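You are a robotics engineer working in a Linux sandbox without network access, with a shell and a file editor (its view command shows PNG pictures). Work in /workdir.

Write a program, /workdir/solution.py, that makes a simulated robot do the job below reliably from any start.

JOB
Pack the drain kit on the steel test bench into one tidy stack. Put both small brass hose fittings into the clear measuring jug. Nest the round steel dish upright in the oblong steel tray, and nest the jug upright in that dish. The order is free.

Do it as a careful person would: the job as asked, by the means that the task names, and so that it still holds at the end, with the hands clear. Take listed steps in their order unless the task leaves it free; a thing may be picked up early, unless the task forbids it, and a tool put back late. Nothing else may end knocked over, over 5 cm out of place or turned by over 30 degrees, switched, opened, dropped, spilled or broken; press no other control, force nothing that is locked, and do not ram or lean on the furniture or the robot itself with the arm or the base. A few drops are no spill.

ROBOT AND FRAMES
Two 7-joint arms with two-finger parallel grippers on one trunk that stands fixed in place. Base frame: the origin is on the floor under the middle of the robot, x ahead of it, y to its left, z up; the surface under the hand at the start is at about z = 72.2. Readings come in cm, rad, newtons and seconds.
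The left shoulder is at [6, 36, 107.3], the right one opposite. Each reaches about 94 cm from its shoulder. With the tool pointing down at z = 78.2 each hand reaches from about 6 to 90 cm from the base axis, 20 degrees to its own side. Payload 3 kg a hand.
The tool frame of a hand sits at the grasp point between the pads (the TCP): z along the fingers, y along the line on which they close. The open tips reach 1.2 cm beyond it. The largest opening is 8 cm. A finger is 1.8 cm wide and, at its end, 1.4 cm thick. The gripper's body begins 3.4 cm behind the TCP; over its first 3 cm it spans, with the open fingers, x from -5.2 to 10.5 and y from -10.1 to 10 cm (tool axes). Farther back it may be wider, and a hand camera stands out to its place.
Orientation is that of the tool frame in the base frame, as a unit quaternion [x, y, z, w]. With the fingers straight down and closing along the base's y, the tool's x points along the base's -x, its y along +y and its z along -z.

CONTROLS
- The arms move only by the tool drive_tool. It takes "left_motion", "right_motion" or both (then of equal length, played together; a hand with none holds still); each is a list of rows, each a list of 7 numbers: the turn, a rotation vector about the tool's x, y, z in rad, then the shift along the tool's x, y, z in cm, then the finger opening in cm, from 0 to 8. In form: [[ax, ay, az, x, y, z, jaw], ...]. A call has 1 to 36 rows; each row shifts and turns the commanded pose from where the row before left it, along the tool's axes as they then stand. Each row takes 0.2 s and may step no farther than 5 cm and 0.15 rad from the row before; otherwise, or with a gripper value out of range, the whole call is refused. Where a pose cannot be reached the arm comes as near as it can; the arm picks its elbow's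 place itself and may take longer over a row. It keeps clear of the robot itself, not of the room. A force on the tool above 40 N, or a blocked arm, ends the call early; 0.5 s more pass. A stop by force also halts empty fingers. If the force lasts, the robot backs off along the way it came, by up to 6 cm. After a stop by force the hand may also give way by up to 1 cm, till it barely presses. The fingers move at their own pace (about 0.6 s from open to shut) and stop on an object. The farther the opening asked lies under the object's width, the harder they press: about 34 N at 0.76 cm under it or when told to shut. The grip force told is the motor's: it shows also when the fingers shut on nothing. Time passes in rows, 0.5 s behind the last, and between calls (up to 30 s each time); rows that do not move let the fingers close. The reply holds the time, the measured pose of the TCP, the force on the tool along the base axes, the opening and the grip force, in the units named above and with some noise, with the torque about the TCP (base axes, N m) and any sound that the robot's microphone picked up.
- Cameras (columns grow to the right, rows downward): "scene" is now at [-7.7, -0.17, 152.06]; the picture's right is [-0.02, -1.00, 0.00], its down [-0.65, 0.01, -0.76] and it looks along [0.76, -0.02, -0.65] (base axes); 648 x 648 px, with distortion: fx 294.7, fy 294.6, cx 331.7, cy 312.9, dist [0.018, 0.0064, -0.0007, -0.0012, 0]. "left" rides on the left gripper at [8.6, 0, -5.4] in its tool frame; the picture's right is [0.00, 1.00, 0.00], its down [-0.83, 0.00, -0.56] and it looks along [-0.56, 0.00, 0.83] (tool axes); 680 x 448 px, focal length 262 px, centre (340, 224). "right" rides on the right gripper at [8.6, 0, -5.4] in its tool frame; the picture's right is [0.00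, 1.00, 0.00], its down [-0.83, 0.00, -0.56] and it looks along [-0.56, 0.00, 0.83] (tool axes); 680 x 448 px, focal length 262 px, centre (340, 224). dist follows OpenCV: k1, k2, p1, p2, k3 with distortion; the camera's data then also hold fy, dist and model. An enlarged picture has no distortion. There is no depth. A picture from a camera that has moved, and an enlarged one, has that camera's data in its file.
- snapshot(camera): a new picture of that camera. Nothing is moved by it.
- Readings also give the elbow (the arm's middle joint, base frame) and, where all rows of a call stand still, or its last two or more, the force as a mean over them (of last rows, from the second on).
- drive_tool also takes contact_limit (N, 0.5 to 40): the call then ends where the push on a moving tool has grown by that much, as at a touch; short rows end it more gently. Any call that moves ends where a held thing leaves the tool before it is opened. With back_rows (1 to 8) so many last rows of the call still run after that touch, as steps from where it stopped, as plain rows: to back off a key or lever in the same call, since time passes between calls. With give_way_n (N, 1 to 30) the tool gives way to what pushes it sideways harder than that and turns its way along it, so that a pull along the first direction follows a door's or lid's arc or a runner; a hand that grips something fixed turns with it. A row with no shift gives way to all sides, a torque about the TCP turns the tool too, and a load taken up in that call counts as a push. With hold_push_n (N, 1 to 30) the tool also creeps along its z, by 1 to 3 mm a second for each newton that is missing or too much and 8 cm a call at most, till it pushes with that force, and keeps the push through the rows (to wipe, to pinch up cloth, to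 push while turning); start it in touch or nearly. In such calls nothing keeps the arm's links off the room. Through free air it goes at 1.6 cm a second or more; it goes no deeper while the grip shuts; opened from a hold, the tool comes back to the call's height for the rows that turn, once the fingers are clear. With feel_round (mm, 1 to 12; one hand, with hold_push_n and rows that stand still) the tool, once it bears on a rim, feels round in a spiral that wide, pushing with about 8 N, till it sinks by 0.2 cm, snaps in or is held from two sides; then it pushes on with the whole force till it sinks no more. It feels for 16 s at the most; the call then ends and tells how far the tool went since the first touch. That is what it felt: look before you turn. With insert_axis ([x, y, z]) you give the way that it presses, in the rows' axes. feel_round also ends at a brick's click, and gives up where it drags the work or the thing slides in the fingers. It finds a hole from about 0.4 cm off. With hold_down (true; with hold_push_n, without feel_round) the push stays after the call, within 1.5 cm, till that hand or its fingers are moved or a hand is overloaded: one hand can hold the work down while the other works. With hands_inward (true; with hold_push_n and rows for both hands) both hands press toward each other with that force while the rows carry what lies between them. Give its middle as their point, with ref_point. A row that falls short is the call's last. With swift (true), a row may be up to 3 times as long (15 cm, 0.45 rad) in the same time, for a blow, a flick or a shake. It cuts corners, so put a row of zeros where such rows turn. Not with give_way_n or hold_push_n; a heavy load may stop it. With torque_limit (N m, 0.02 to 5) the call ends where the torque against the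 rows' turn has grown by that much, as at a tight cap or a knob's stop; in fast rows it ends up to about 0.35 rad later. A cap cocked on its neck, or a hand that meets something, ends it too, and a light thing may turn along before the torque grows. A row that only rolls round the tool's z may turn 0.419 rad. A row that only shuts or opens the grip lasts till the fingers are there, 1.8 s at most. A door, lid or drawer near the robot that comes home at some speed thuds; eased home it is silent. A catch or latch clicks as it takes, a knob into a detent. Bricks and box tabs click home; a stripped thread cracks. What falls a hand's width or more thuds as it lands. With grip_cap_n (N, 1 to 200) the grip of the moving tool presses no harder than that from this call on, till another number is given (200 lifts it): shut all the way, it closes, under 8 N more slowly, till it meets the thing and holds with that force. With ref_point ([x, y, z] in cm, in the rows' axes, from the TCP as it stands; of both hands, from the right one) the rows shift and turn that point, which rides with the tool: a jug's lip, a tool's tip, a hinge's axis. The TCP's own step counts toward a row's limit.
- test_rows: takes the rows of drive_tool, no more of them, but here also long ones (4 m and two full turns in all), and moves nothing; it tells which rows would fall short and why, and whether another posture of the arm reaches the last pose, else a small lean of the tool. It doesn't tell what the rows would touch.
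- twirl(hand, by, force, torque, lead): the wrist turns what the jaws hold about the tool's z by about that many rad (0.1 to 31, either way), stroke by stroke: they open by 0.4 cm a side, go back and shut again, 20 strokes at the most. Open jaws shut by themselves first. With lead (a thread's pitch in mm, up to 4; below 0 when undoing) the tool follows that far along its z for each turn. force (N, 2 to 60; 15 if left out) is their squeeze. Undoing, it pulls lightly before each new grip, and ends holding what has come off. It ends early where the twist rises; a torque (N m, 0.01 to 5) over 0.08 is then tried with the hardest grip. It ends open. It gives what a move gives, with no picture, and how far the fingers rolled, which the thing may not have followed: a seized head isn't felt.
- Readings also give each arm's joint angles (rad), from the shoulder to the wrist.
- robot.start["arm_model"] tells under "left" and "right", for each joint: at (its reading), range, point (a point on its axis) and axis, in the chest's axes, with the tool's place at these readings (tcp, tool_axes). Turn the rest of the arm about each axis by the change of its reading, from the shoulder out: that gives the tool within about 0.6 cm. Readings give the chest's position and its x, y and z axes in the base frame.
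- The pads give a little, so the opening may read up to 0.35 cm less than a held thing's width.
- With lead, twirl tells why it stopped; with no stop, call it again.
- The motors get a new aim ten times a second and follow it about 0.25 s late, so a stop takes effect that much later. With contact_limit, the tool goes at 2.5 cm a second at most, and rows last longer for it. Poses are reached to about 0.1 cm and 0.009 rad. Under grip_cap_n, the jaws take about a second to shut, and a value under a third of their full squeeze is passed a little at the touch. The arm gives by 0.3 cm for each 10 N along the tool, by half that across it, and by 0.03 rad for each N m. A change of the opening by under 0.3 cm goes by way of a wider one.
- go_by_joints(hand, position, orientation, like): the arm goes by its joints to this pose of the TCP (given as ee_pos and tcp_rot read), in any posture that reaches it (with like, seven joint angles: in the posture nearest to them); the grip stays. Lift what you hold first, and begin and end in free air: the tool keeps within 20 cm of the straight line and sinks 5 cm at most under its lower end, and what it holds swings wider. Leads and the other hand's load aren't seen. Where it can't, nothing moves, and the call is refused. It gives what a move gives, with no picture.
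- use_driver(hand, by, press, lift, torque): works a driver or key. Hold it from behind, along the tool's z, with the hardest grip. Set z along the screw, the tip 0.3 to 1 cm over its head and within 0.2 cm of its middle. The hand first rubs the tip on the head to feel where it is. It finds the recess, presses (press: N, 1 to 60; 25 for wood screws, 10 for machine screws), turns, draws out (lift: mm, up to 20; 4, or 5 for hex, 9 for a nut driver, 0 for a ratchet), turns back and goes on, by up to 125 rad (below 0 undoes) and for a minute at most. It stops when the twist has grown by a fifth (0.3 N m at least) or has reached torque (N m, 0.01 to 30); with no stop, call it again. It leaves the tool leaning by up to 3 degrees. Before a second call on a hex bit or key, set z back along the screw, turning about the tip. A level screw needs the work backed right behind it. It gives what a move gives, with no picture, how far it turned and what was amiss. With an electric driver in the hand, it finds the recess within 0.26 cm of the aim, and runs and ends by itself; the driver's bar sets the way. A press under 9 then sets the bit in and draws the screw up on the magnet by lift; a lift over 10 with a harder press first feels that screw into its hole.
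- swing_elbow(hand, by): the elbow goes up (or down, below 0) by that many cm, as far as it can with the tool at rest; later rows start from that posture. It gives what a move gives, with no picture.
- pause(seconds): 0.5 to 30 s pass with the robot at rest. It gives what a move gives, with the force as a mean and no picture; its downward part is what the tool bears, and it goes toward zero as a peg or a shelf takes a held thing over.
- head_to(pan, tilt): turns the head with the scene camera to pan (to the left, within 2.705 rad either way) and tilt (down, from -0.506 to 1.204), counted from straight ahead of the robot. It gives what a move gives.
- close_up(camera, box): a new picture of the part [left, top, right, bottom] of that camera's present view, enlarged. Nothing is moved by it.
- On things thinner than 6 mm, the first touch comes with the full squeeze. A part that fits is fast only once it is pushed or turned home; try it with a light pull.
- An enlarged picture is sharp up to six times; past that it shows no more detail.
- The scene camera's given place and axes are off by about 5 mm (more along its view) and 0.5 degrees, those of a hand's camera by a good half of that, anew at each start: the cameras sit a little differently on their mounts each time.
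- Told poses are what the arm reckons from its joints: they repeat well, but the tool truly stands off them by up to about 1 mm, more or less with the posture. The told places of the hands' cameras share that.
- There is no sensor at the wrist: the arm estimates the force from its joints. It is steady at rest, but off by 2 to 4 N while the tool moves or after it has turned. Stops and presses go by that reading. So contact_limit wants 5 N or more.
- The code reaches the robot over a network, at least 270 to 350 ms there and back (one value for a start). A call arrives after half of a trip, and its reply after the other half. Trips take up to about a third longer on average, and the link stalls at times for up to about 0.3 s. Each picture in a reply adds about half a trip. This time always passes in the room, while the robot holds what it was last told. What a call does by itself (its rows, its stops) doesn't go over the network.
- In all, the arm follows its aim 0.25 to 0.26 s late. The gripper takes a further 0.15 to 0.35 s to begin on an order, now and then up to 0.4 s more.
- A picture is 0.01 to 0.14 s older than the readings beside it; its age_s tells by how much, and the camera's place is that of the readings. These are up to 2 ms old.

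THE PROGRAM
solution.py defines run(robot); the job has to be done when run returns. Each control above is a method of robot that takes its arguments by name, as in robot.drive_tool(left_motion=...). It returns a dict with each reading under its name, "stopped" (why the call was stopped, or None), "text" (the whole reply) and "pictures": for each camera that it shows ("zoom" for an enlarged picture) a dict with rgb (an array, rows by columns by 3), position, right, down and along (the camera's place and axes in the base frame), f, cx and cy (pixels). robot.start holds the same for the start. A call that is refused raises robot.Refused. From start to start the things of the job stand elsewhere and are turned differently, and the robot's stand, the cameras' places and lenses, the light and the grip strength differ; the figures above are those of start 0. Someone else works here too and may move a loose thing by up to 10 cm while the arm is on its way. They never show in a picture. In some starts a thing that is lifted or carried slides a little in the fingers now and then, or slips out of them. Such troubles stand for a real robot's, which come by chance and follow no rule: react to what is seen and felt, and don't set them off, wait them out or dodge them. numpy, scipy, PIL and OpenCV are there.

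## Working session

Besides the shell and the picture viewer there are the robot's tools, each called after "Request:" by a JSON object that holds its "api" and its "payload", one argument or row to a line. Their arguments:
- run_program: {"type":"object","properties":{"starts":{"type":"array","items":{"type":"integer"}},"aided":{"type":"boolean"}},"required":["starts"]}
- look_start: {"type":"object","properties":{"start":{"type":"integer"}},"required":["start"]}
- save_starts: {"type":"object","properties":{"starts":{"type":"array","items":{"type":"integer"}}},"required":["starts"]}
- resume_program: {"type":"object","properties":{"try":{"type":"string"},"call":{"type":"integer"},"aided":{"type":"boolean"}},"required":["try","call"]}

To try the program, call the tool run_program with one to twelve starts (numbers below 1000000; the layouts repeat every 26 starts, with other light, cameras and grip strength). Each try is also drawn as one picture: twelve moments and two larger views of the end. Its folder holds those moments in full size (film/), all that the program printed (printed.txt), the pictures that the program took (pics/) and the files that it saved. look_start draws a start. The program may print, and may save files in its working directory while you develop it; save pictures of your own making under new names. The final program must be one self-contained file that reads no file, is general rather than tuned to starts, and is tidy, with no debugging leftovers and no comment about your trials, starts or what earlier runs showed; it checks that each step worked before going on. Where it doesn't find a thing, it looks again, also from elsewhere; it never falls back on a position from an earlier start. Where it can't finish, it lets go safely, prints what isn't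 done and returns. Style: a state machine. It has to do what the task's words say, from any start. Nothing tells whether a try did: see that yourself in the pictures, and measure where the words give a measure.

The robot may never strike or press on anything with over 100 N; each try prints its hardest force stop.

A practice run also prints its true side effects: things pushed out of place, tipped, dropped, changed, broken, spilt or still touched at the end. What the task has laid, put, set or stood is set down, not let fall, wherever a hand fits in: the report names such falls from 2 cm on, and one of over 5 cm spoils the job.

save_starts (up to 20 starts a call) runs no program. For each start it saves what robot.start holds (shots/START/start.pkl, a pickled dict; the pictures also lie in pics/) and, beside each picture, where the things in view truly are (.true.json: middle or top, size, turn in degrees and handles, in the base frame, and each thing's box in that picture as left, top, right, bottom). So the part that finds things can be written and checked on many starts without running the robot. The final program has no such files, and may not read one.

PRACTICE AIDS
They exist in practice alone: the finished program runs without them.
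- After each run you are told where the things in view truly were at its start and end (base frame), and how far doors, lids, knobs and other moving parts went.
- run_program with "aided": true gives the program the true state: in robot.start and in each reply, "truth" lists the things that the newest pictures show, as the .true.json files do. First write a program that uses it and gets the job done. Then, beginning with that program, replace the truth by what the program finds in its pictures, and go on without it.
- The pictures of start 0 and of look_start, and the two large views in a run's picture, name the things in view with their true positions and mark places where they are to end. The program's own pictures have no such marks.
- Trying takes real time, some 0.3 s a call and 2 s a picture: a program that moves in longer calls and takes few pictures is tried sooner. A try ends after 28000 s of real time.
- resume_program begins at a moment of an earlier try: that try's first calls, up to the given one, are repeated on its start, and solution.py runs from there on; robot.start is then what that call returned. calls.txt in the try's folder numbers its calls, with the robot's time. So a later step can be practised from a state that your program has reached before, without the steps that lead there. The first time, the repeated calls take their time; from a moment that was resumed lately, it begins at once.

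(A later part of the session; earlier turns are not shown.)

View /workdir/v/scene0.png

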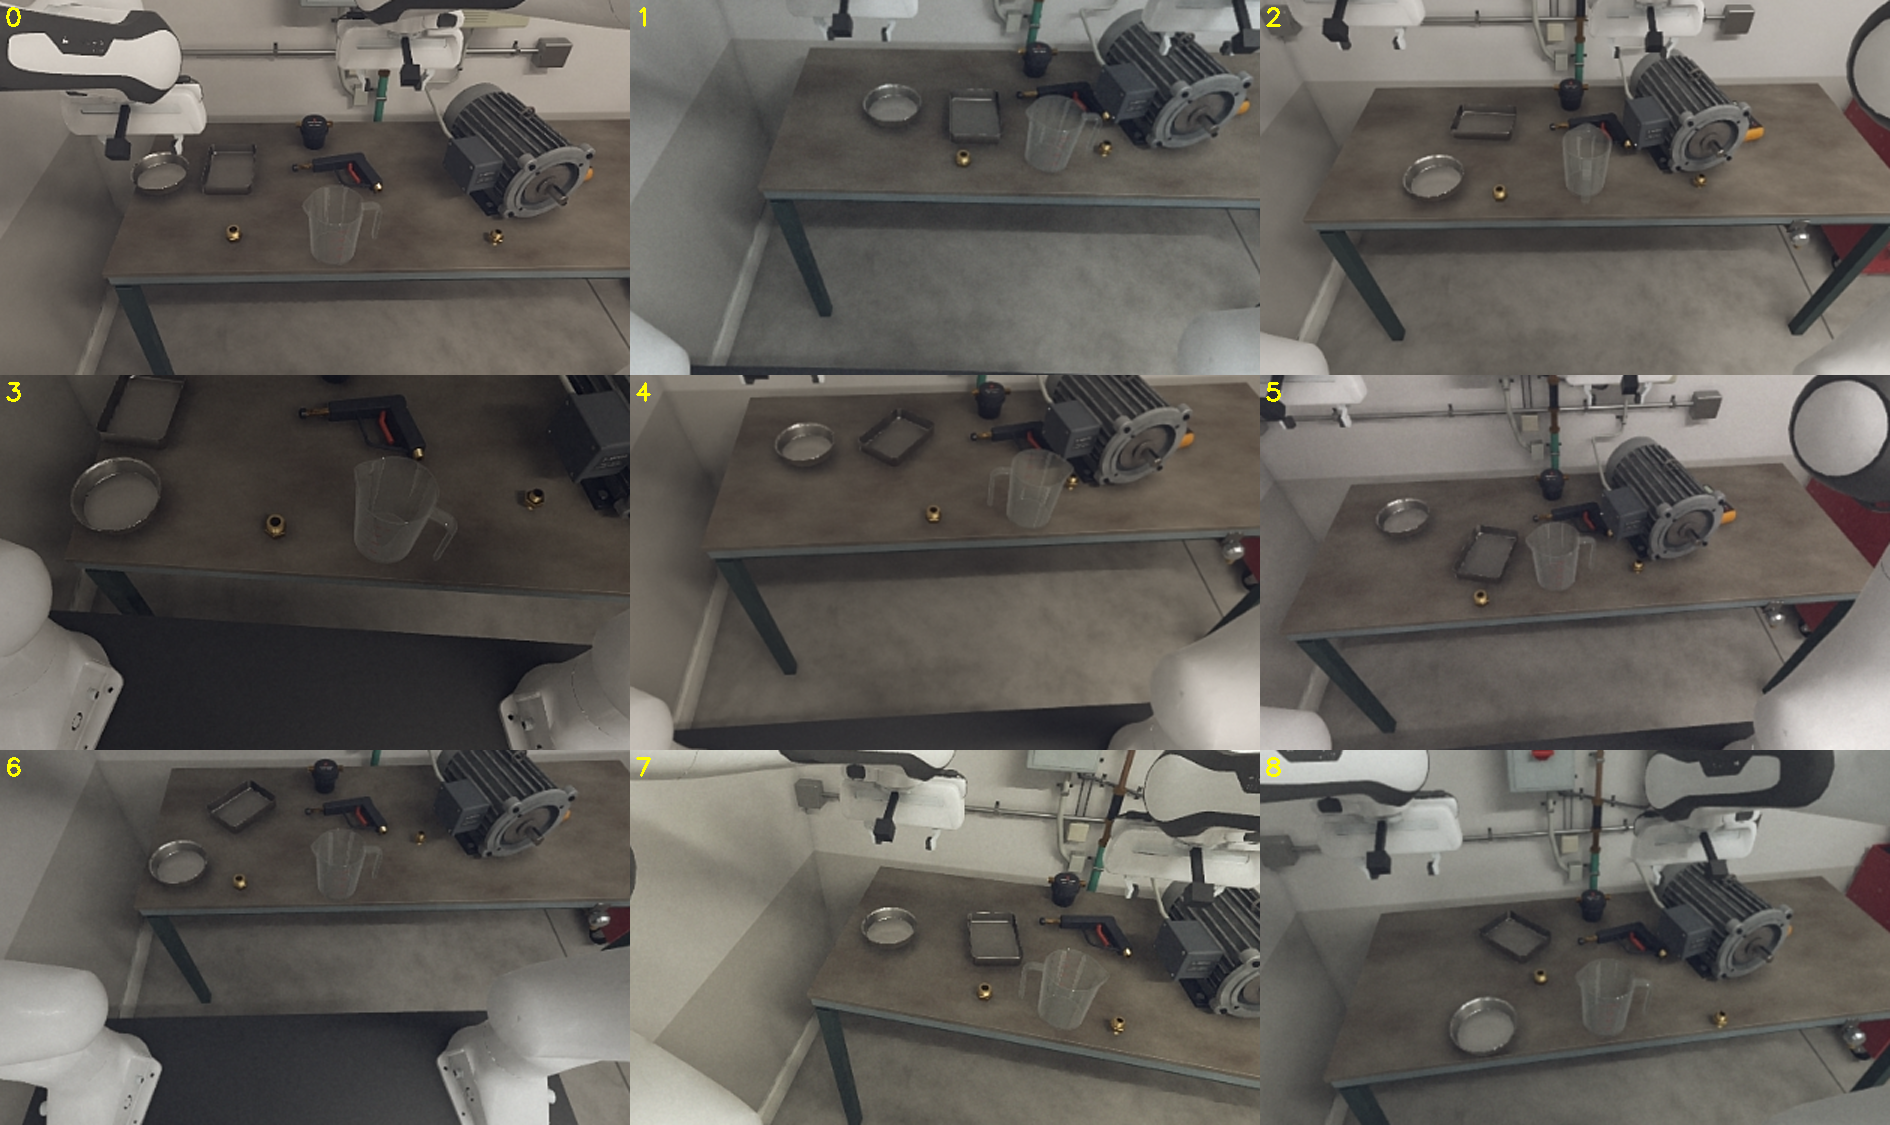

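View /workdir/v/scene9.png

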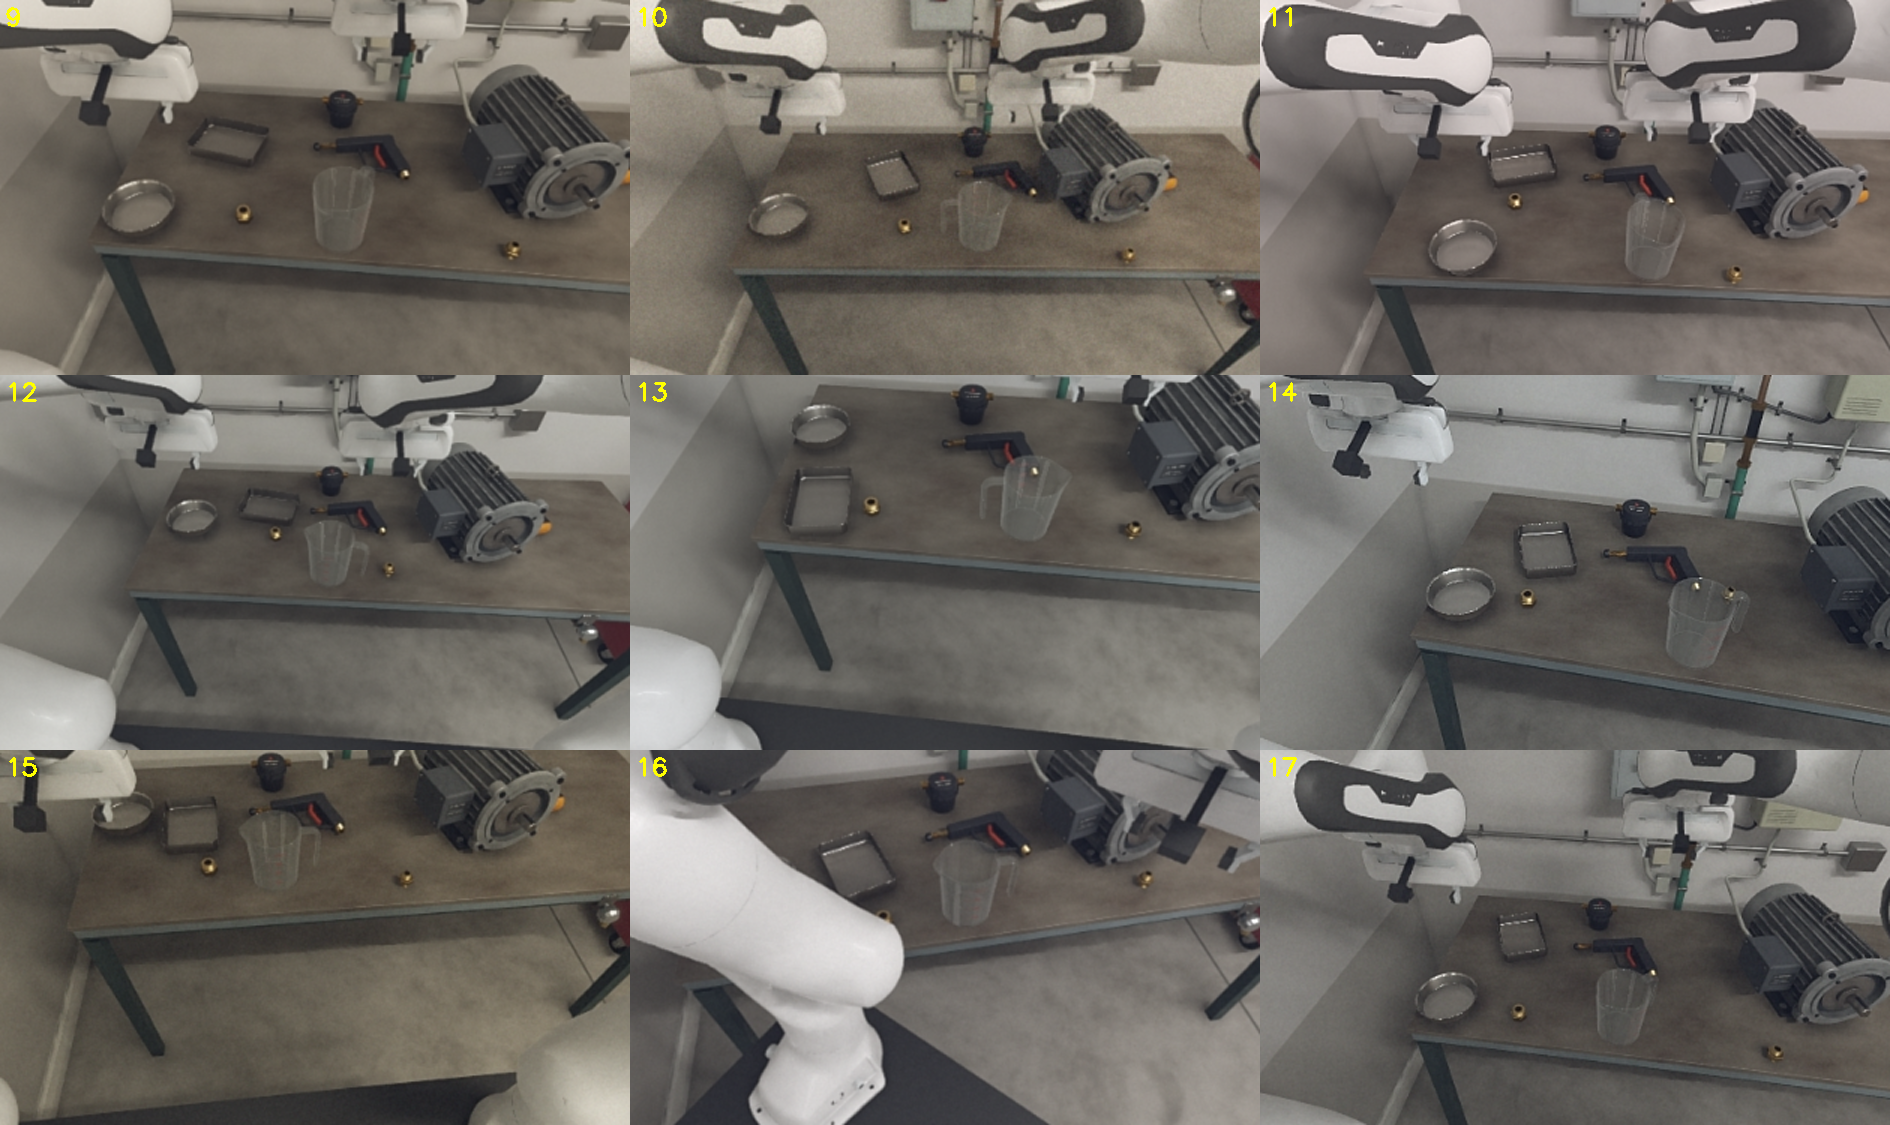

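View /workdir/v/scene18.png

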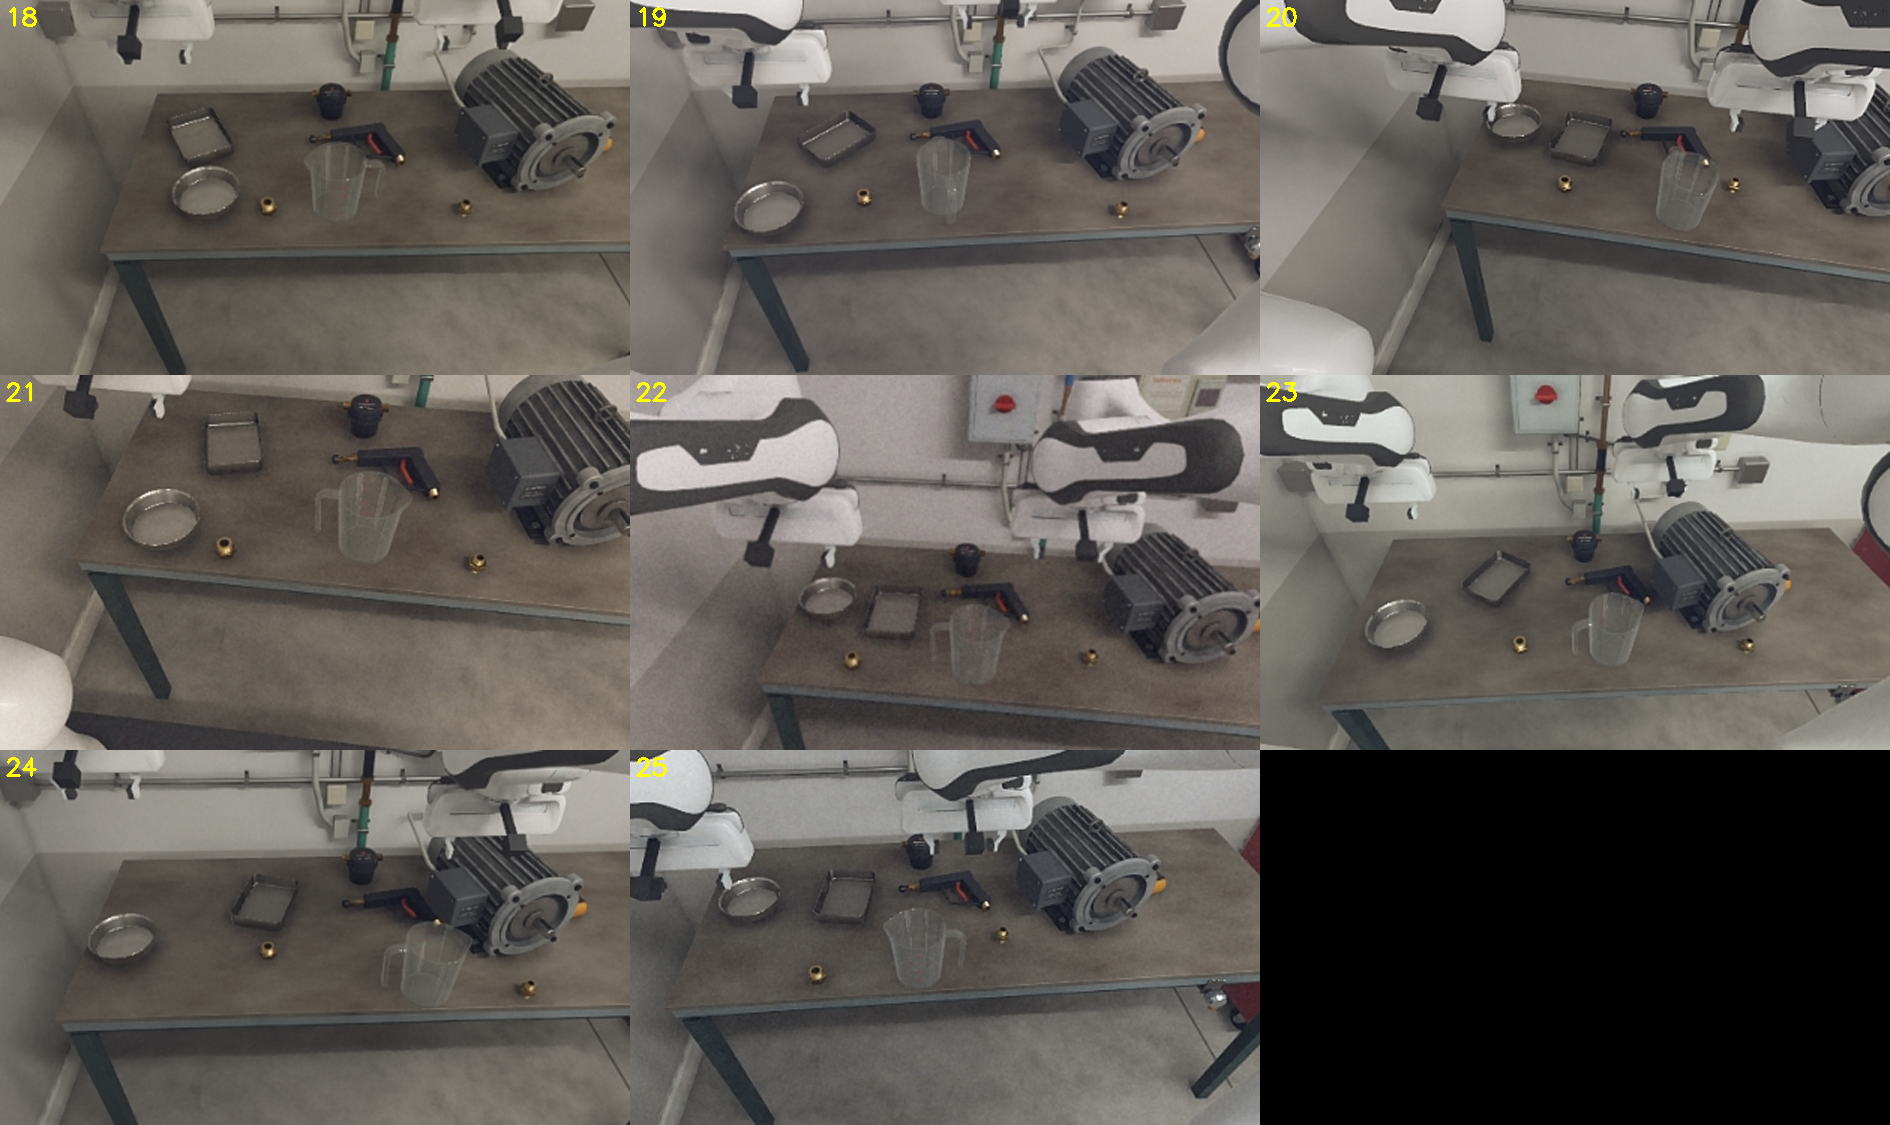

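```bash
cd /workdir; cat > lib0.py <<'E'
import numpy as np, pickle, time
from scipy.spatial.transform import Rotation as Rot
def pose(r,h): return np.array(r[h+'_ee_pos'],float), Rot.from_quat(r[h+'_tcp_rot']).as_matrix()
def rows_to(p,R,p1,R1,jaw,step=4.5,turn=0.13):
    rv=Rot.from_matrix(R.T@R1).as_rotvec()
    n=max(1,int(np.ceil(max(np.linalg.norm(p1-p)/step,np.linalg.norm(rv)/turn))))
    rows=[]
    for i in range(n):
        Ri=R@Rot.from_rotvec(rv*i/n).as_matrix()
        rows.append([*(rv/n),*(Ri.T@(p1-p)/n),jaw])
    return [[float(x) for x in r] for r in rows]
DOWN=np.diag([-1.,1,-1])
def orient(yaw=0,pitch=0,roll=0):
    # pitch>0: fingers lean forward
    return Rot.from_euler('z',yaw,degrees=True).as_matrix()@Rot.from_euler('y',-pitch,degrees=True).as_matrix()@Rot.from_euler('x',roll,degrees=True).as_matrix()@DOWN
class B:
    def __init__(s,robot): s.robot=robot; s.r=robot.start; s.n=0; s.log=[]
    def go(s,h,p1,R1=None,jaw=8,step=4.5,**kw):
        p,R=pose(s.r,h)
        if R1 is None: R1=R
        p1=np.array(p1,float)
        rows=rows_to(p,R,p1,R1,jaw,step)
        for i in range(0,len(rows),36):
            t=time.time()
            s.r=s.robot.drive_tool(**{h+'_motion':rows[i:i+36]},**kw)
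            if s.r['stopped']: break
        p,R=pose(s.r,h)
        print('go',h,p1.round(1),'err',(p-p1).round(2),np.round(Rot.from_matrix(R.T@R1).magnitude(),3),s.r['stopped'],'F',s.r[h+'_contact_force'],'gap',s.r[h+'_finger_gap'],s.r[h+'_grip_force'],'pics',list(s.r.get('pictures',{})),'t',s.r['t'])
        return s.r
    def keep(s,name,r,cam):
        pickle.dump({'pic':r['pictures'][cam],'r':{k:v for k,v in r.items() if k!='pictures'}},open(f'{name}.pkl','wb'))
    def snap(s,cam,name):
        r=s.robot.snapshot(camera=cam); s.keep(name,r,cam); return r['pictures'][cam]
    def zoom(s,cam,pic,P,rad,name):
        d=np.array(P)-pic['position']; z=d@pic['along']
        u=pic['cx']+pic['f']*(d@pic['right'])/z; v=pic['cy']+pic['f']*(d@pic['down'])/z
        w=pic['f']*rad/z
        H,W=pic['rgb'].shape[:2]
        box=[int(max(0,u-w)),int(max(0,v-w)),int(min(W,u+w)),int(min(H,v+w))]
        r=s.robot.close_up(camera=cam,box=box)
        z=r['pictures']['zoom']
        print('zoom',name,box,{k:(v if k!='rgb' else v.shape) for k,v in z.items()})
        s.keep(name,r,'zoom'); return z
def truth(r): return {t['name']:t for t in r['truth']}
E
cat lib0.py > solution.py; cat >> solution.py <<'E'
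def run(robot):
    b=B(robot)
    T=truth(robot.start); print(T)
    dish=np.array(T['steel parts dish']['centre']); tray=np.array(T['drip tray']['top']); jug=np.array(T['jug']['top'])
    un=np.array(T['brass hose union']['centre']); ni=np.array(T['brass hose nipple']['centre'])
    sc=robot.start['pictures']['scene']
    b.zoom('scene',sc,jug+[0,0,7],14,'s_jug')
    b.zoom('scene',sc,dish,14,'s_dish')
    b.zoom('scene',sc,tray,14,'s_tray')
    r=b.go('left',dish+[-8,0,20],orient(0,0)); print(r['text']); print(r.keys())
    p=b.snap('left','l1'); b.zoom('left',p,dish,10,'z_dish1'); b.zoom('left',p,tray,12,'z_tray1')
    b.go('left',dish+[-22,0,9],orient(0,40))
    p=b.snap('left','l2'); b.zoom('left',p,dish,10,'z_dish2'); b.zoom('left',p,tray,12,'z_tray2')
    b.go('left',dish+[-22,0,22],orient(0,0))
    b.go('left',un+[-15,3,7],orient(0,30))
    p=b.snap('left','l3'); b.zoom('left',p,un,4,'z_un')
    b.go('left',un+[-15,20,25],orient(0,0))
    b.go('right',jug+[-5,0,28],orient(0,0))
    p=b.snap('right','r1'); b.zoom('right',p,jug+[0,0,10],12,'z_jug1')
    b.go('right',jug+[-25,0,28],orient(0,20))
    b.go('right',jug+[-22,0,14],orient(0,45))
    p=b.snap('right','r2'); b.zoom('right',p,jug+[0,0,7],12,'z_jug2')
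    b.go('right',ni+[-20,0,20],orient(0,30))
    b.go('right',ni+[-15,0,7],orient(0,30))
    p=b.snap('right','r3'); b.zoom('right',p,ni,4,'z_ni')
    print(robot.test_rows(right_motion=[[0,0,0,-80,0,0,8]]))
    print(robot.test_rows(right_motion=[[0,0,0,0,0,-5,8]]))
E
```

```text
(no output)
```

Request:
{"api": "run_program", "payload": {
  "starts": [18],
  "aided": true
}}

```text
start 18: the program ran to its end; ended at 37 s after 29 calls; force stops 0; side effects: none; picture: runs/003_start18/film.png
truly, at the start (base frame, cm): brass hose nipple middle [59.5, -37.4, 73.9], turned -137.0 degrees; jug top [62.0, -8.5, 72.6], turned -90.0 degrees; brass hose union middle [61.1, 6.9, 73.7], turned 85.0 degrees; steel parts dish middle [64.2, 20.8, 74.3], turned -178.0 degrees; drip tray top [85.7, 25.6, 72.6], turned -64.0 degrees; measuring jug middle [62.0, -10.0, 79.4], turned -90.0 degrees; parts dish top [64.2, 20.8, 73.6], turned -178.0 degrees
truly, at the end (base frame, cm): brass hose nipple middle [59.5, -37.4, 73.9], turned -137.0 degrees; jug top [62.0, -8.5, 72.6], turned -90.0 degrees; brass hose union middle [61.1, 6.9, 73.7], turned 85.0 degrees; steel parts dish middle [64.2, 20.8, 74.3], turned -178.0 degrees; drip tray top [85.7, 25.6, 72.6], turned -64.0 degrees; measuring jug middle [62.0, -10.0, 79.4], turned -90.0 degrees; parts dish top [64.2, 20.8, 73.6], turned -178.0 degrees; motor shaft middle [62.8, -59.4, 83.5], turned to 0.0 degrees (shut 0.0, open 360.0)
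truly, parts that move: motor shaft turns from 0 (shut) to 360 (open) degrees: 0 at the start, 0 to 0 on the way, 0 at the end
would fall short: row 1 (row 1: joint 3, 5, 6 at its end (1 is at the shoulder); short by 50.9 cm and 0.017 rad; no clear posture reaches the last pose from here)', 'right hand would fall short': 'row 1 (row 1: joint 3, 5, 6 at its end (1 is at the shoulder); short by 50.9 cm and 0.017 rad; no clear posture reaches the last pose from here)', 'truth': [{'name': 'brass hose nipple', 'centre': [59.5, -37.4, 73.9], 'size': [3.5, 3.0, 3.5], 'yaw': -137.0, 'tilt': 0, 'foot_top_z': [72.2, 75.7]}, {'name': 'jug', 'top': [62.0, -8.5, 72.6], 'size': [7.2, 7.2], 'yaw': -90.0}, {'name': 'brass hose union', 'centre': [61.1, 6.9, 73.7], 'size': [3.9, 3.4, 3.0], 'yaw': 85.0, 'tilt': 0, 'foot_top_z': [72.2, 75.2]}, {'name': 'steel parts dish', 'centre': [64.2, 20.8, 74.3], 'size': [15.0, 14.6, 4.2], 'yaw': -178.0, 'tilt': 0, 'foot_top_z': [72.2, 76.4]}, {'name': 'drip tray', 'top': [85.7, 25.6, 72.6], 'size': [12.4, 17.4], 'yaw': -64.0}, {'name': 'measuring jug', 'centre': [62.0, -10.0, 79.4], 'size': [17.3, 12.0, 14.5], 'yaw': -90.0, 'tilt': 0, 'foot_top_z': [72.2, 86.7], 'handles': [[62.0, -18.0, 80.2]]}, {'name': 'parts dish', 'top': [64.2, 20.8, 73.6], 'size': [9.4, 9.4], 'yaw': -178.0}, {'name': 'motor shaft', 'centre': [62.8, -59.4, 83.5], 'moves': 'turns', 'axis': [0.97, 0.24, 0.0], 'pivot': [65.0, -58.8, 83.4], 'now': 0.0, 'shut_open': [0.0, 360.0]}], 'pictures': {}}
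{'stopped': None, 'text': 'every row is in reach', 'every row is in reach': '', 'truth': [{'name': 'brass hose nipple', 'centre': [59.5, -37.4, 73.9], 'size': [3.5, 3.0, 3.5], 'yaw': -137.0, 'tilt': 0, 'foot_top_z': [72.2, 75.7]}, {'name': 'jug', 'top': [62.0, -8.5, 72.6], 'size': [7.2, 7.2], 'yaw': -90.0}, {'name': 'brass hose union', 'centre': [61.1, 6.9, 73.7], 'size': [3.9, 3.4, 3.0], 'yaw': 85.0, 'tilt': 0, 'foot_top_z': [72.2, 75.2]}, {'name': 'steel parts dish', 'centre': [64.2, 20.8, 74.3], 'size': [15.0, 14.6, 4.2], 'yaw': -178.0, 'tilt': 0, 'foot_top_z': [72.2, 76.4]}, {'name': 'drip tray', 'top': [85.7, 25.6, 72.6], 'size': [12.4, 17.4], 'yaw': -64.0}, {'name': 'measuring jug', 'centre': [62.0, -10.0, 79.4], 'size': [17.3, 12.0, 14.5], 'yaw': -90.0, 'tilt': 0, 'foot_top_z': [72.2, 86.7], 'handles': [[62.0, -18.0, 80.2]]}, {'name': 'parts dish', 'top': [64.2, 20.8, 73.6], 'size': [9.4, 9.4], 'yaw': -178.0}, {'name': 'motor shaft', 'centre': [62.8, -59.4, 83.5], 'moves': 'turns', 'axis': [0.97, 0.24, 0.0], 'pivot': [65.0, -58.8, 83.4], 'now': 0.0, 'shut_open': [0.0, 360.0]}], 'pictures': {}}
```

```bash
cd /workdir/runs/003_start18; ls . pics film; cut -c1-700 printed.txt | head -90; cat calls.txt | cut -c1-200
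```

```text
.:
calls.txt
film
film.png
l1.pkl
l2.pkl
l3.pkl
pics
printed.txt
r1.pkl
r2.pkl
r3.pkl
s_dish.pkl
s_jug.pkl
s_tray.pkl
solution.py
z_dish1.pkl
z_dish2.pkl
z_jug1.pkl
z_jug2.pkl
z_ni.pkl
z_tray1.pkl
z_tray2.pkl
z_un.pkl

film:
00_0s.png
01_5s.png
02_5s.png
03_10s.png
04_17s.png
05_17s.png
06_23s.png
07_23s.png
08_28s.png
09_33s.png
10_33s.png
11_37s.png

pics:
000_left.json
000_left.png
000_right.json
000_right.png
000_scene.json
000_scene.png
001_zoom.json
001_zoom.png
002_zoom.json
002_zoom.png
003_zoom.json
003_zoom.png
005_left.json
005_left.png
006_zoom.json
006_zoom.png
007_zoom.json
007_zoom.png
010_left.json
010_left.png
012_zoom.json
012_zoom.png
013_zoom.json
013_zoom.png
017_left.json
017_left.png
018_zoom.json
018_zoom.png
022_right.json
022_right.png
023_zoom.json
023_zoom.png
027_right.json
027_right.png
028_zoom.json
028_zoom.png
032_right.json
032_right.png
033_zoom.json
033_zoom.png
{'brass hose nipple': {'name': 'brass hose nipple', 'centre': [59.5, -37.4, 73.9], 'size': [3.5, 3.0, 3.5], 'yaw': -137.0, 'tilt': 0, 'foot_top_z': [72.2, 75.7]}, 'jug': {'name': 'jug', 'top': [62.0, -8.5, 72.6], 'size': [7.2, 7.2], 'yaw': -90.0}, 'brass hose union': {'name': 'brass hose union', 'centre': [61.1, 6.9, 73.7], 'size': [3.9, 3.4, 3.0], 'yaw': 85.0, 'tilt': 0, 'foot_top_z': [72.2, 75.2]}, 'steel parts dish': {'name': 'steel parts dish', 'centre': [64.2, 20.8, 74.3], 'size': [15.0, 14.6, 4.2], 'yaw': -178.0, 'tilt': 0, 'foot_top_z': [72.2, 76.4]}, 'drip tray': {'name': 'drip tray', 'top': [85.7, 25.6, 72.6], 'size': [12.4, 17.4], 'yaw': -64.0}, 'measuring jug': {'name': 'measuring
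zoom s_jug [310, 278, 395, 362] {'position': array([ -7.96,  -0.16, 151.56]), 'right': array([-0.0183, -0.9998,  0.    ]), 'down': array([-0.6985,  0.0128, -0.7155]), 'along': array([ 0.7153, -0.0131, -0.6986]), 'f': 2307.0, 'cx': 165.2, 'cy': 269.4, 'age_s': 0.031, 'rgb': (648, 648, 3)}
zoom s_dish [227, 287, 307, 367] {'position': array([ -7.96,  -0.16, 151.56]), 'right': array([-0.0183, -0.9998,  0.    ]), 'down': array([-0.6985,  0.0128, -0.7155]), 'along': array([ 0.7154, -0.0131, -0.6986]), 'f': 2449.6, 'cx': 846.4, 'cy': 209.5, 'age_s': 0.038, 'rgb': (648, 648, 3)}
zoom s_tray [228, 256, 298, 326] {'position': array([ -7.96,  -0.16, 151.56]), 'right': array([-0.0183, -0.9998,  0.    ]), 'down': array([-0.6985,  0.0128, -0.7155]), 'along': array([ 0.7154, -0.0131, -0.6986]), 'f': 2798.8, 'cx': 958.0, 'cy': 526.2, 'age_s': 0.032, 'rgb': (648, 648, 3)}
go left [56.2 20.8 94.3] err [-0.07  0.05  0.01] 0.0 None F [-0.7, 1.4, 1.9] gap 7.99 0.0 pics [] t 3.7
t: 3.7
left_ee_pos: [56.13, 20.85, 94.31]
left_tcp_rot: [0.0, 1.0, 0.0, 0.0]
left_contact_force: [-0.7, 1.4, 1.9]
left_torque: [-0.03, -0.18, 0.09]
left_finger_gap: 7.99
left_grip_force: 0.0
left_joint angles: [0.178, 0.108, 0.117, 2.295, -0.019, 0.738, 0.309]
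left_elbow: [17.2, 32.99, 137.78]
right_ee_pos: [55.59, -27.09, 116.96]
right_tcp_rot: [0.0, 1.0, 0.0, 0.0]
right_contact_force: [0.1, 0.7, 1.4]
right_torque: [-0.1, 0.1, -0.01]
right_finger_gap: 7.99
right_grip_force: 0.1
right_joint angles: [0.091, -0.183, 0.08, 2.021, 0.016, 1.302, 0.166]
right_elbow: [8.31, -35.09, 139.9]
left joints allow a turn about the tool's z of: [4.014, -1.745]
chest position: [-0.03, -0.01, 107.31]
chest axes: [[1.0, 0.0, 0.0002], [0.0, 1.0, 0.0], [-0.0002, 0.0, 1.0]]
head pan, tilt: [-0.019, 0.773]
dict_keys(['stopped', 'text', 't', 'left_ee_pos', 'left_tcp_rot', 'left_contact_force', 'left_torque', 'left_finger_gap', 'left_grip_force', 'left_joint angles', 'left_elbow', 'right_ee_pos', 'right_tcp_rot', 'right_contact_force', 'right_torque', 'right_finger_gap', 'right_grip_force', 'right_joint angles', 'right_elbow', "left joints allow a turn about the tool's z of", 'chest position', 'chest axes', 'head pan, tilt', 'truth', 'pictures'])
zoom z_dish1 [254, 133, 426, 305] {'position': array([47.58, 20.79, 99.72]), 'right': array([-6.0e-04,  1.0e+00, -2.8e-03]), 'down': array([0.8271, 0.0021, 0.562 ]), 'along': array([ 0.562 , -0.0019, -0.8271]), 'f': 681.4, 'cx': 340.0, 'cy': 237.0, 'age_s': 0.02, 'rgb': (448, 680, 3)}
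zoom z_tray1 [297, 249, 440, 392] {'position': array([47.58, 20.79, 99.72]), 'right': array([-6.0e-04,  1.0e+00, -2.7e-03]), 'down': array([0.8271, 0.0021, 0.562 ]), 'along': array([ 0.562 , -0.0019, -0.8271]), 'f': 819.6, 'cx': 250.7, 'cy': -78.3, 'age_s': 0.027, 'rgb': (448, 680, 3)}
go left [42.2 20.8 83.3] err [ 0.03 -0.05 -0.05] 0.008 None F [-0.6, -0.5, 3.4] gap 7.99 0.2 pics [] t 10.1
zoom z_dish2 [262, 155, 421, 315] {'position': array([32.26, 20.69, 81.85]), 'right': array([ 0.0041,  1.    , -0.0051]), 'down': array([0.2721, 0.0038, 0.9623]), 'along': array([ 0.9623, -0.0054, -0.2721]), 'f': 732.5, 'cx': 335.8, 'cy': 193.2, 'age_s': 0.025, 'rgb': (448, 680, 3)}
zoom z_tray2 [306, 193, 423, 309] {'position': array([32.26, 20.69, 81.85]), 'right': array([ 0.0042,  1.    , -0.005 ]), 'down': array([0.272 , 0.0037, 0.9623]), 'along': array([ 0.9623, -0.0054, -0.272 ]), 'f': 1010.3, 'cx': 245.4, 'cy': 119.7, 'age_s': 0.045, 'rgb': (448, 680, 3)}
go left [42.2 20.8 96.3] err [ 0.08 -0.05  0.01] 0.008 None F [-0.1, 0.3, 0.8] gap 7.99 0.0 pics [] t 14.7
go left [46.1  9.9 80.7] err [ 0.01 -0.05  0.07] 0.004 None F [0.5, 3.3, 3.3] gap 7.99 0.1 pics [] t 16.7
zoom z_un [271, 226, 352, 307] {'position': array([35.98,  9.85, 81.16]), 'right': array([ 0.0051,  1.    , -0.0059]), 'down': array([0.4366, 0.0031, 0.8996]), 'along': array([ 0.8996, -0.0071, -0.4365]), 'f': 1446.9, 'cx': 497.6, 'cy': -11.1, 'age_s': 0.043, 'rgb': (448, 680, 3)}
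go left [46.1 26.9 98.7] err [ 0.08 -0.06 -0.01] 0.006 None F [0.0, -0.5, 2.0] gap 7.99 0.1 pics [] t 20.6
go right [ 57.   -8.5 100.6] err [-0.03 -0.02 -0.03] 0.003 None F [-0.8, 0.4, 0.4] gap 7.99 0.1 pics [] t 22.7
zoom z_jug1 [223, 88, 456, 321] {'position': array([ 48.45,  -8.38, 105.97]), 'right': array([ 0.001,  1.   , -0.003]), 'down': array([8.273e-01, 8.000e-04, 5.618e-01]), 'along': array([ 0.5617, -0.0031, -0.8273]), 'f': 503.0, 'cx': 341.0, 'cy': 261.5, 'age_s': 0.043, 'rgb': (448, 680, 3)}
go right [ 37.   -8.5 100.6] err [ 0.01 -0.02 -0.03] 0.007 None F [0.7, -0.2, 1.3] gap 7.99 0.0 pics [] t 26.0
go right [40.  -8.5 86.6] err [-0.05 -0.01  0.01] 0.004 None F [-0.8, -0.4, 1.2] gap 7.99 0.2 pics [] t 27.9
zoom z_jug2 [241, 137, 436, 332] {'position': array([30.12, -8.47, 84.43]), 'right': array([-0.004 ,  1.    , -0.0021]), 'down': array([0.1922, 0.0028, 0.9813]), 'along': array([ 0.9813,  0.0036, -0.1922]), 'f': 601.0, 'cx': 343.4, 'cy': 199.9, 'age_s': 0.026, 'rgb': (448, 680, 3)}
go right [ 39.5 -37.4  93.9] err [ 0.45 14.65 -3.54] 0.124 None F [0.4, 0.1, 1.0] gap 7.99 0.1 pics [] t 33.3
go right [ 44.5 -37.4  80.9] err [-4.46 14.32  9.24] 0.124 None F [-0.2, -0.7, 1.6] gap 7.99 0.0 pics [] t 34.4
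zoom z_ni [197, 151, 260, 214] {'position': array([ 29.98, -22.99,  89.28]), 'right': array([ 0.0049,  0.9999, -0.0127]), 'down': array([0.3222, 0.0104, 0.9467]), 'along': array([ 0.9467, -0.0088, -0.3221]), 'f': 1860.3, 'cx': 1132.9, 'cy': 519.1, 'age_s': 0.021, 'rgb': (448, 680, 3)}
{'stopped': None, 'text': 'right hand would fall short: row 1 (row 1: joint 3, 5, 6 at its end (1 is at the shoulder); short by 50.9 cm and 0.017 rad; no clear posture reaches the last pose from here)', 'right hand would fall short': 'row 1 (row 1: joint 3, 5, 6 at its end (1 is at the shoulder); short by 50.9 cm and 0.017 rad; no clear posture reaches the last pose from here)', 'truth': [{'name': 'brass hose nipple', 'centre': [59.5, -37.4, 73.9], 'size': [3.5, 3.0, 3.5], 'yaw': -137.0, 'tilt': 0, 'foot_top_z': [72.2, 75.7]}, {'name': 'jug', 'top': [62.0, -8.5, 72.6], 'size': [7.2, 7.2], 'yaw': -90.0}, {'name': 'brass hose union', 'centre': [61.1, 6.9, 73.7], 'size': [3.9, 3.4, 3.0], 'yaw':
{'stopped': None, 'text': 'every row is in reach', 'every row is in reach': '', 'truth': [{'name': 'brass hose nipple', 'centre': [59.5, -37.4, 73.9], 'size': [3.5, 3.0, 3.5], 'yaw': -137.0, 'tilt': 0, 'foot_top_z': [72.2, 75.7]}, {'name': 'jug', 'top': [62.0, -8.5, 72.6], 'size': [7.2, 7.2], 'yaw': -90.0}, {'name': 'brass hose union', 'centre': [61.1, 6.9, 73.7], 'size': [3.9, 3.4, 3.0], 'yaw': 85.0, 'tilt': 0, 'foot_top_z': [72.2, 75.2]}, {'name': 'steel parts dish', 'centre': [64.2, 20.8, 74.3], 'size': [15.0, 14.6, 4.2], 'yaw': -178.0, 'tilt': 0, 'foot_top_z': [72.2, 76.4]}, {'name': 'drip tray', 'top': [85.7, 25.6, 72.6], 'size': [12.4, 17.4], 'yaw': -64.0}, {'name': 'measuring jug', 'c
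1 0.4 s close_up
2 1.0 s close_up
3 1.6 s close_up
4 3.7 s drive_tool
5 4.1 s snapshot
6 4.6 s close_up
7 5.2 s close_up
8 10.1 s drive_tool
9 10.4 s snapshot
10 11.2 s close_up
11 11.7 s close_up
12 14.7 s drive_tool
13 16.7 s drive_tool
14 17.1 s snapshot
15 17.6 s close_up
16 20.6 s drive_tool
17 22.7 s drive_tool
18 23.1 s snapshot
19 23.7 s close_up
20 26.0 s drive_tool
21 27.9 s drive_tool
22 28.2 s snapshot
23 28.8 s close_up
24 33.3 s drive_tool
25 34.4 s drive_tool
26 34.8 s snapshot
27 35.4 s close_up
28 36.0 s test_rows
29 36.4 s test_rows
```

View /workdir/runs/003_start18/film.png

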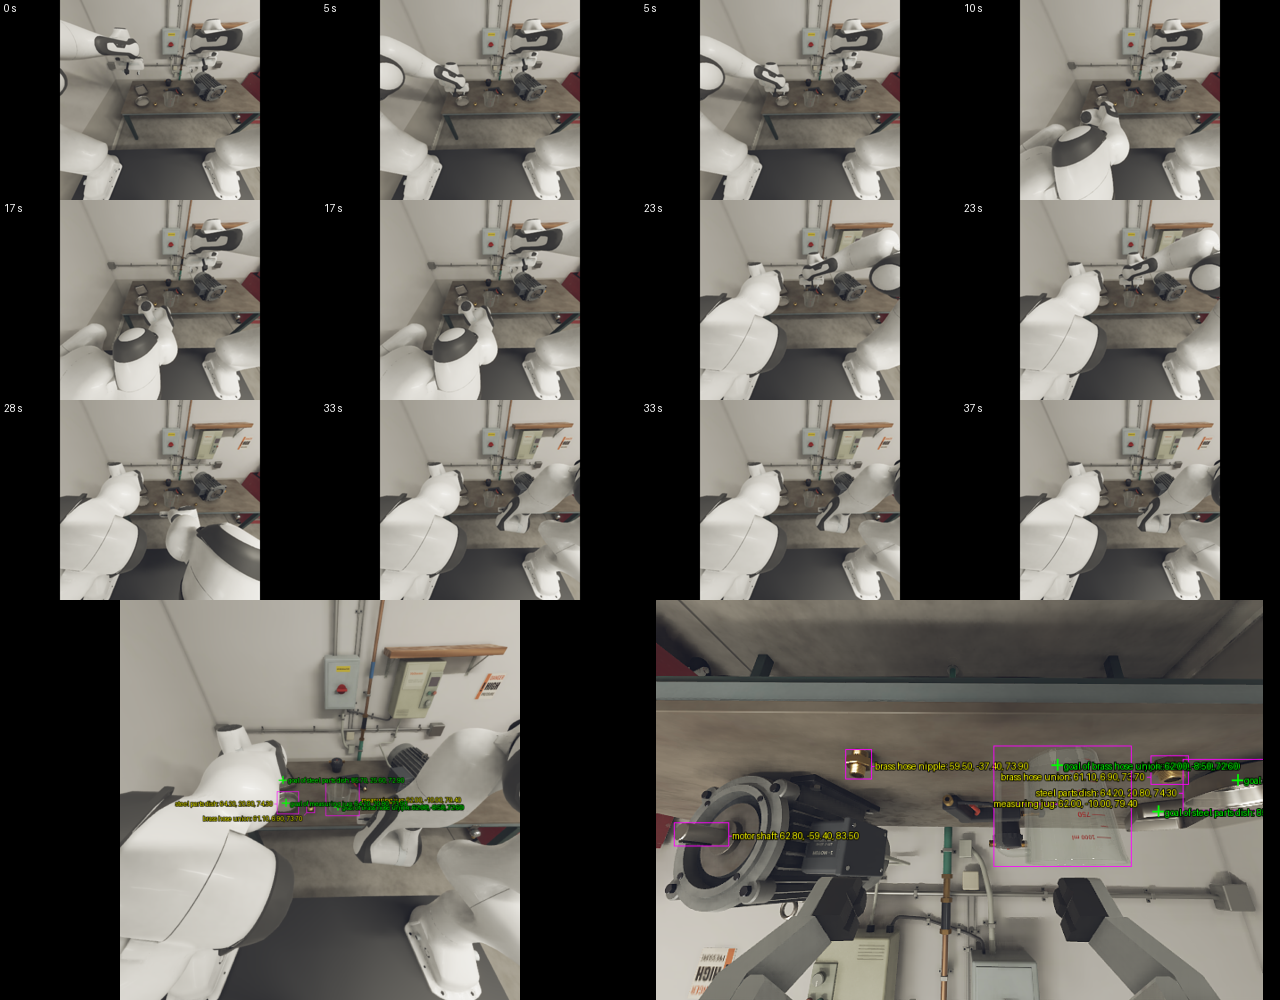

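```bash
cd /workdir; cat > mont.py <<'E'
import sys,cv2,numpy as np
def mont(files,out,cols=3,size=(680,448),flip=False):
    ims=[]
    for f in files:
        im=cv2.imread(f) if isinstance(f,str) else f[:,:,::-1].copy()
        if flip: im=im[::-1,::-1].copy()
        s=min(size[0]/im.shape[1],size[1]/im.shape[0])
        im=cv2.resize(im,None,fx=s,fy=s,interpolation=cv2.INTER_AREA if s<1 else cv2.INTER_CUBIC)
        c=np.zeros((size[1],size[0],3),np.uint8); c[:im.shape[0],:im.shape[1]]=im[:size[1],:size[0]]
        if isinstance(f,str): cv2.putText(c,f.split('/')[-1],(5,18),0,0.6,(0,255,255),1)
        ims.append(c)
    while len(ims)%cols: ims.append(np.zeros_like(ims[0]))
    cv2.imwrite(out,np.vstack([np.hstack(ims[i:i+cols]) for i in range(0,len(ims),cols)]))
if __name__=='__main__':
    mont(sys.argv[3:],sys.argv[1],int(sys.argv[2]))
E
P=runs/003_start18/pics
python3 -c "
from mont import *
P='$P/'
mont([P+f'{n}_zoom.png' for n in ['001','002','003']],'v/a.png',3,(648,648))
mont([P+f'{n}_zoom.png' for n in ['006','007','012','013','018','033','023','028']]+[P+'022_right.png'],'v/b.png',3,flip=True)
"
```

```text
(no output)
```

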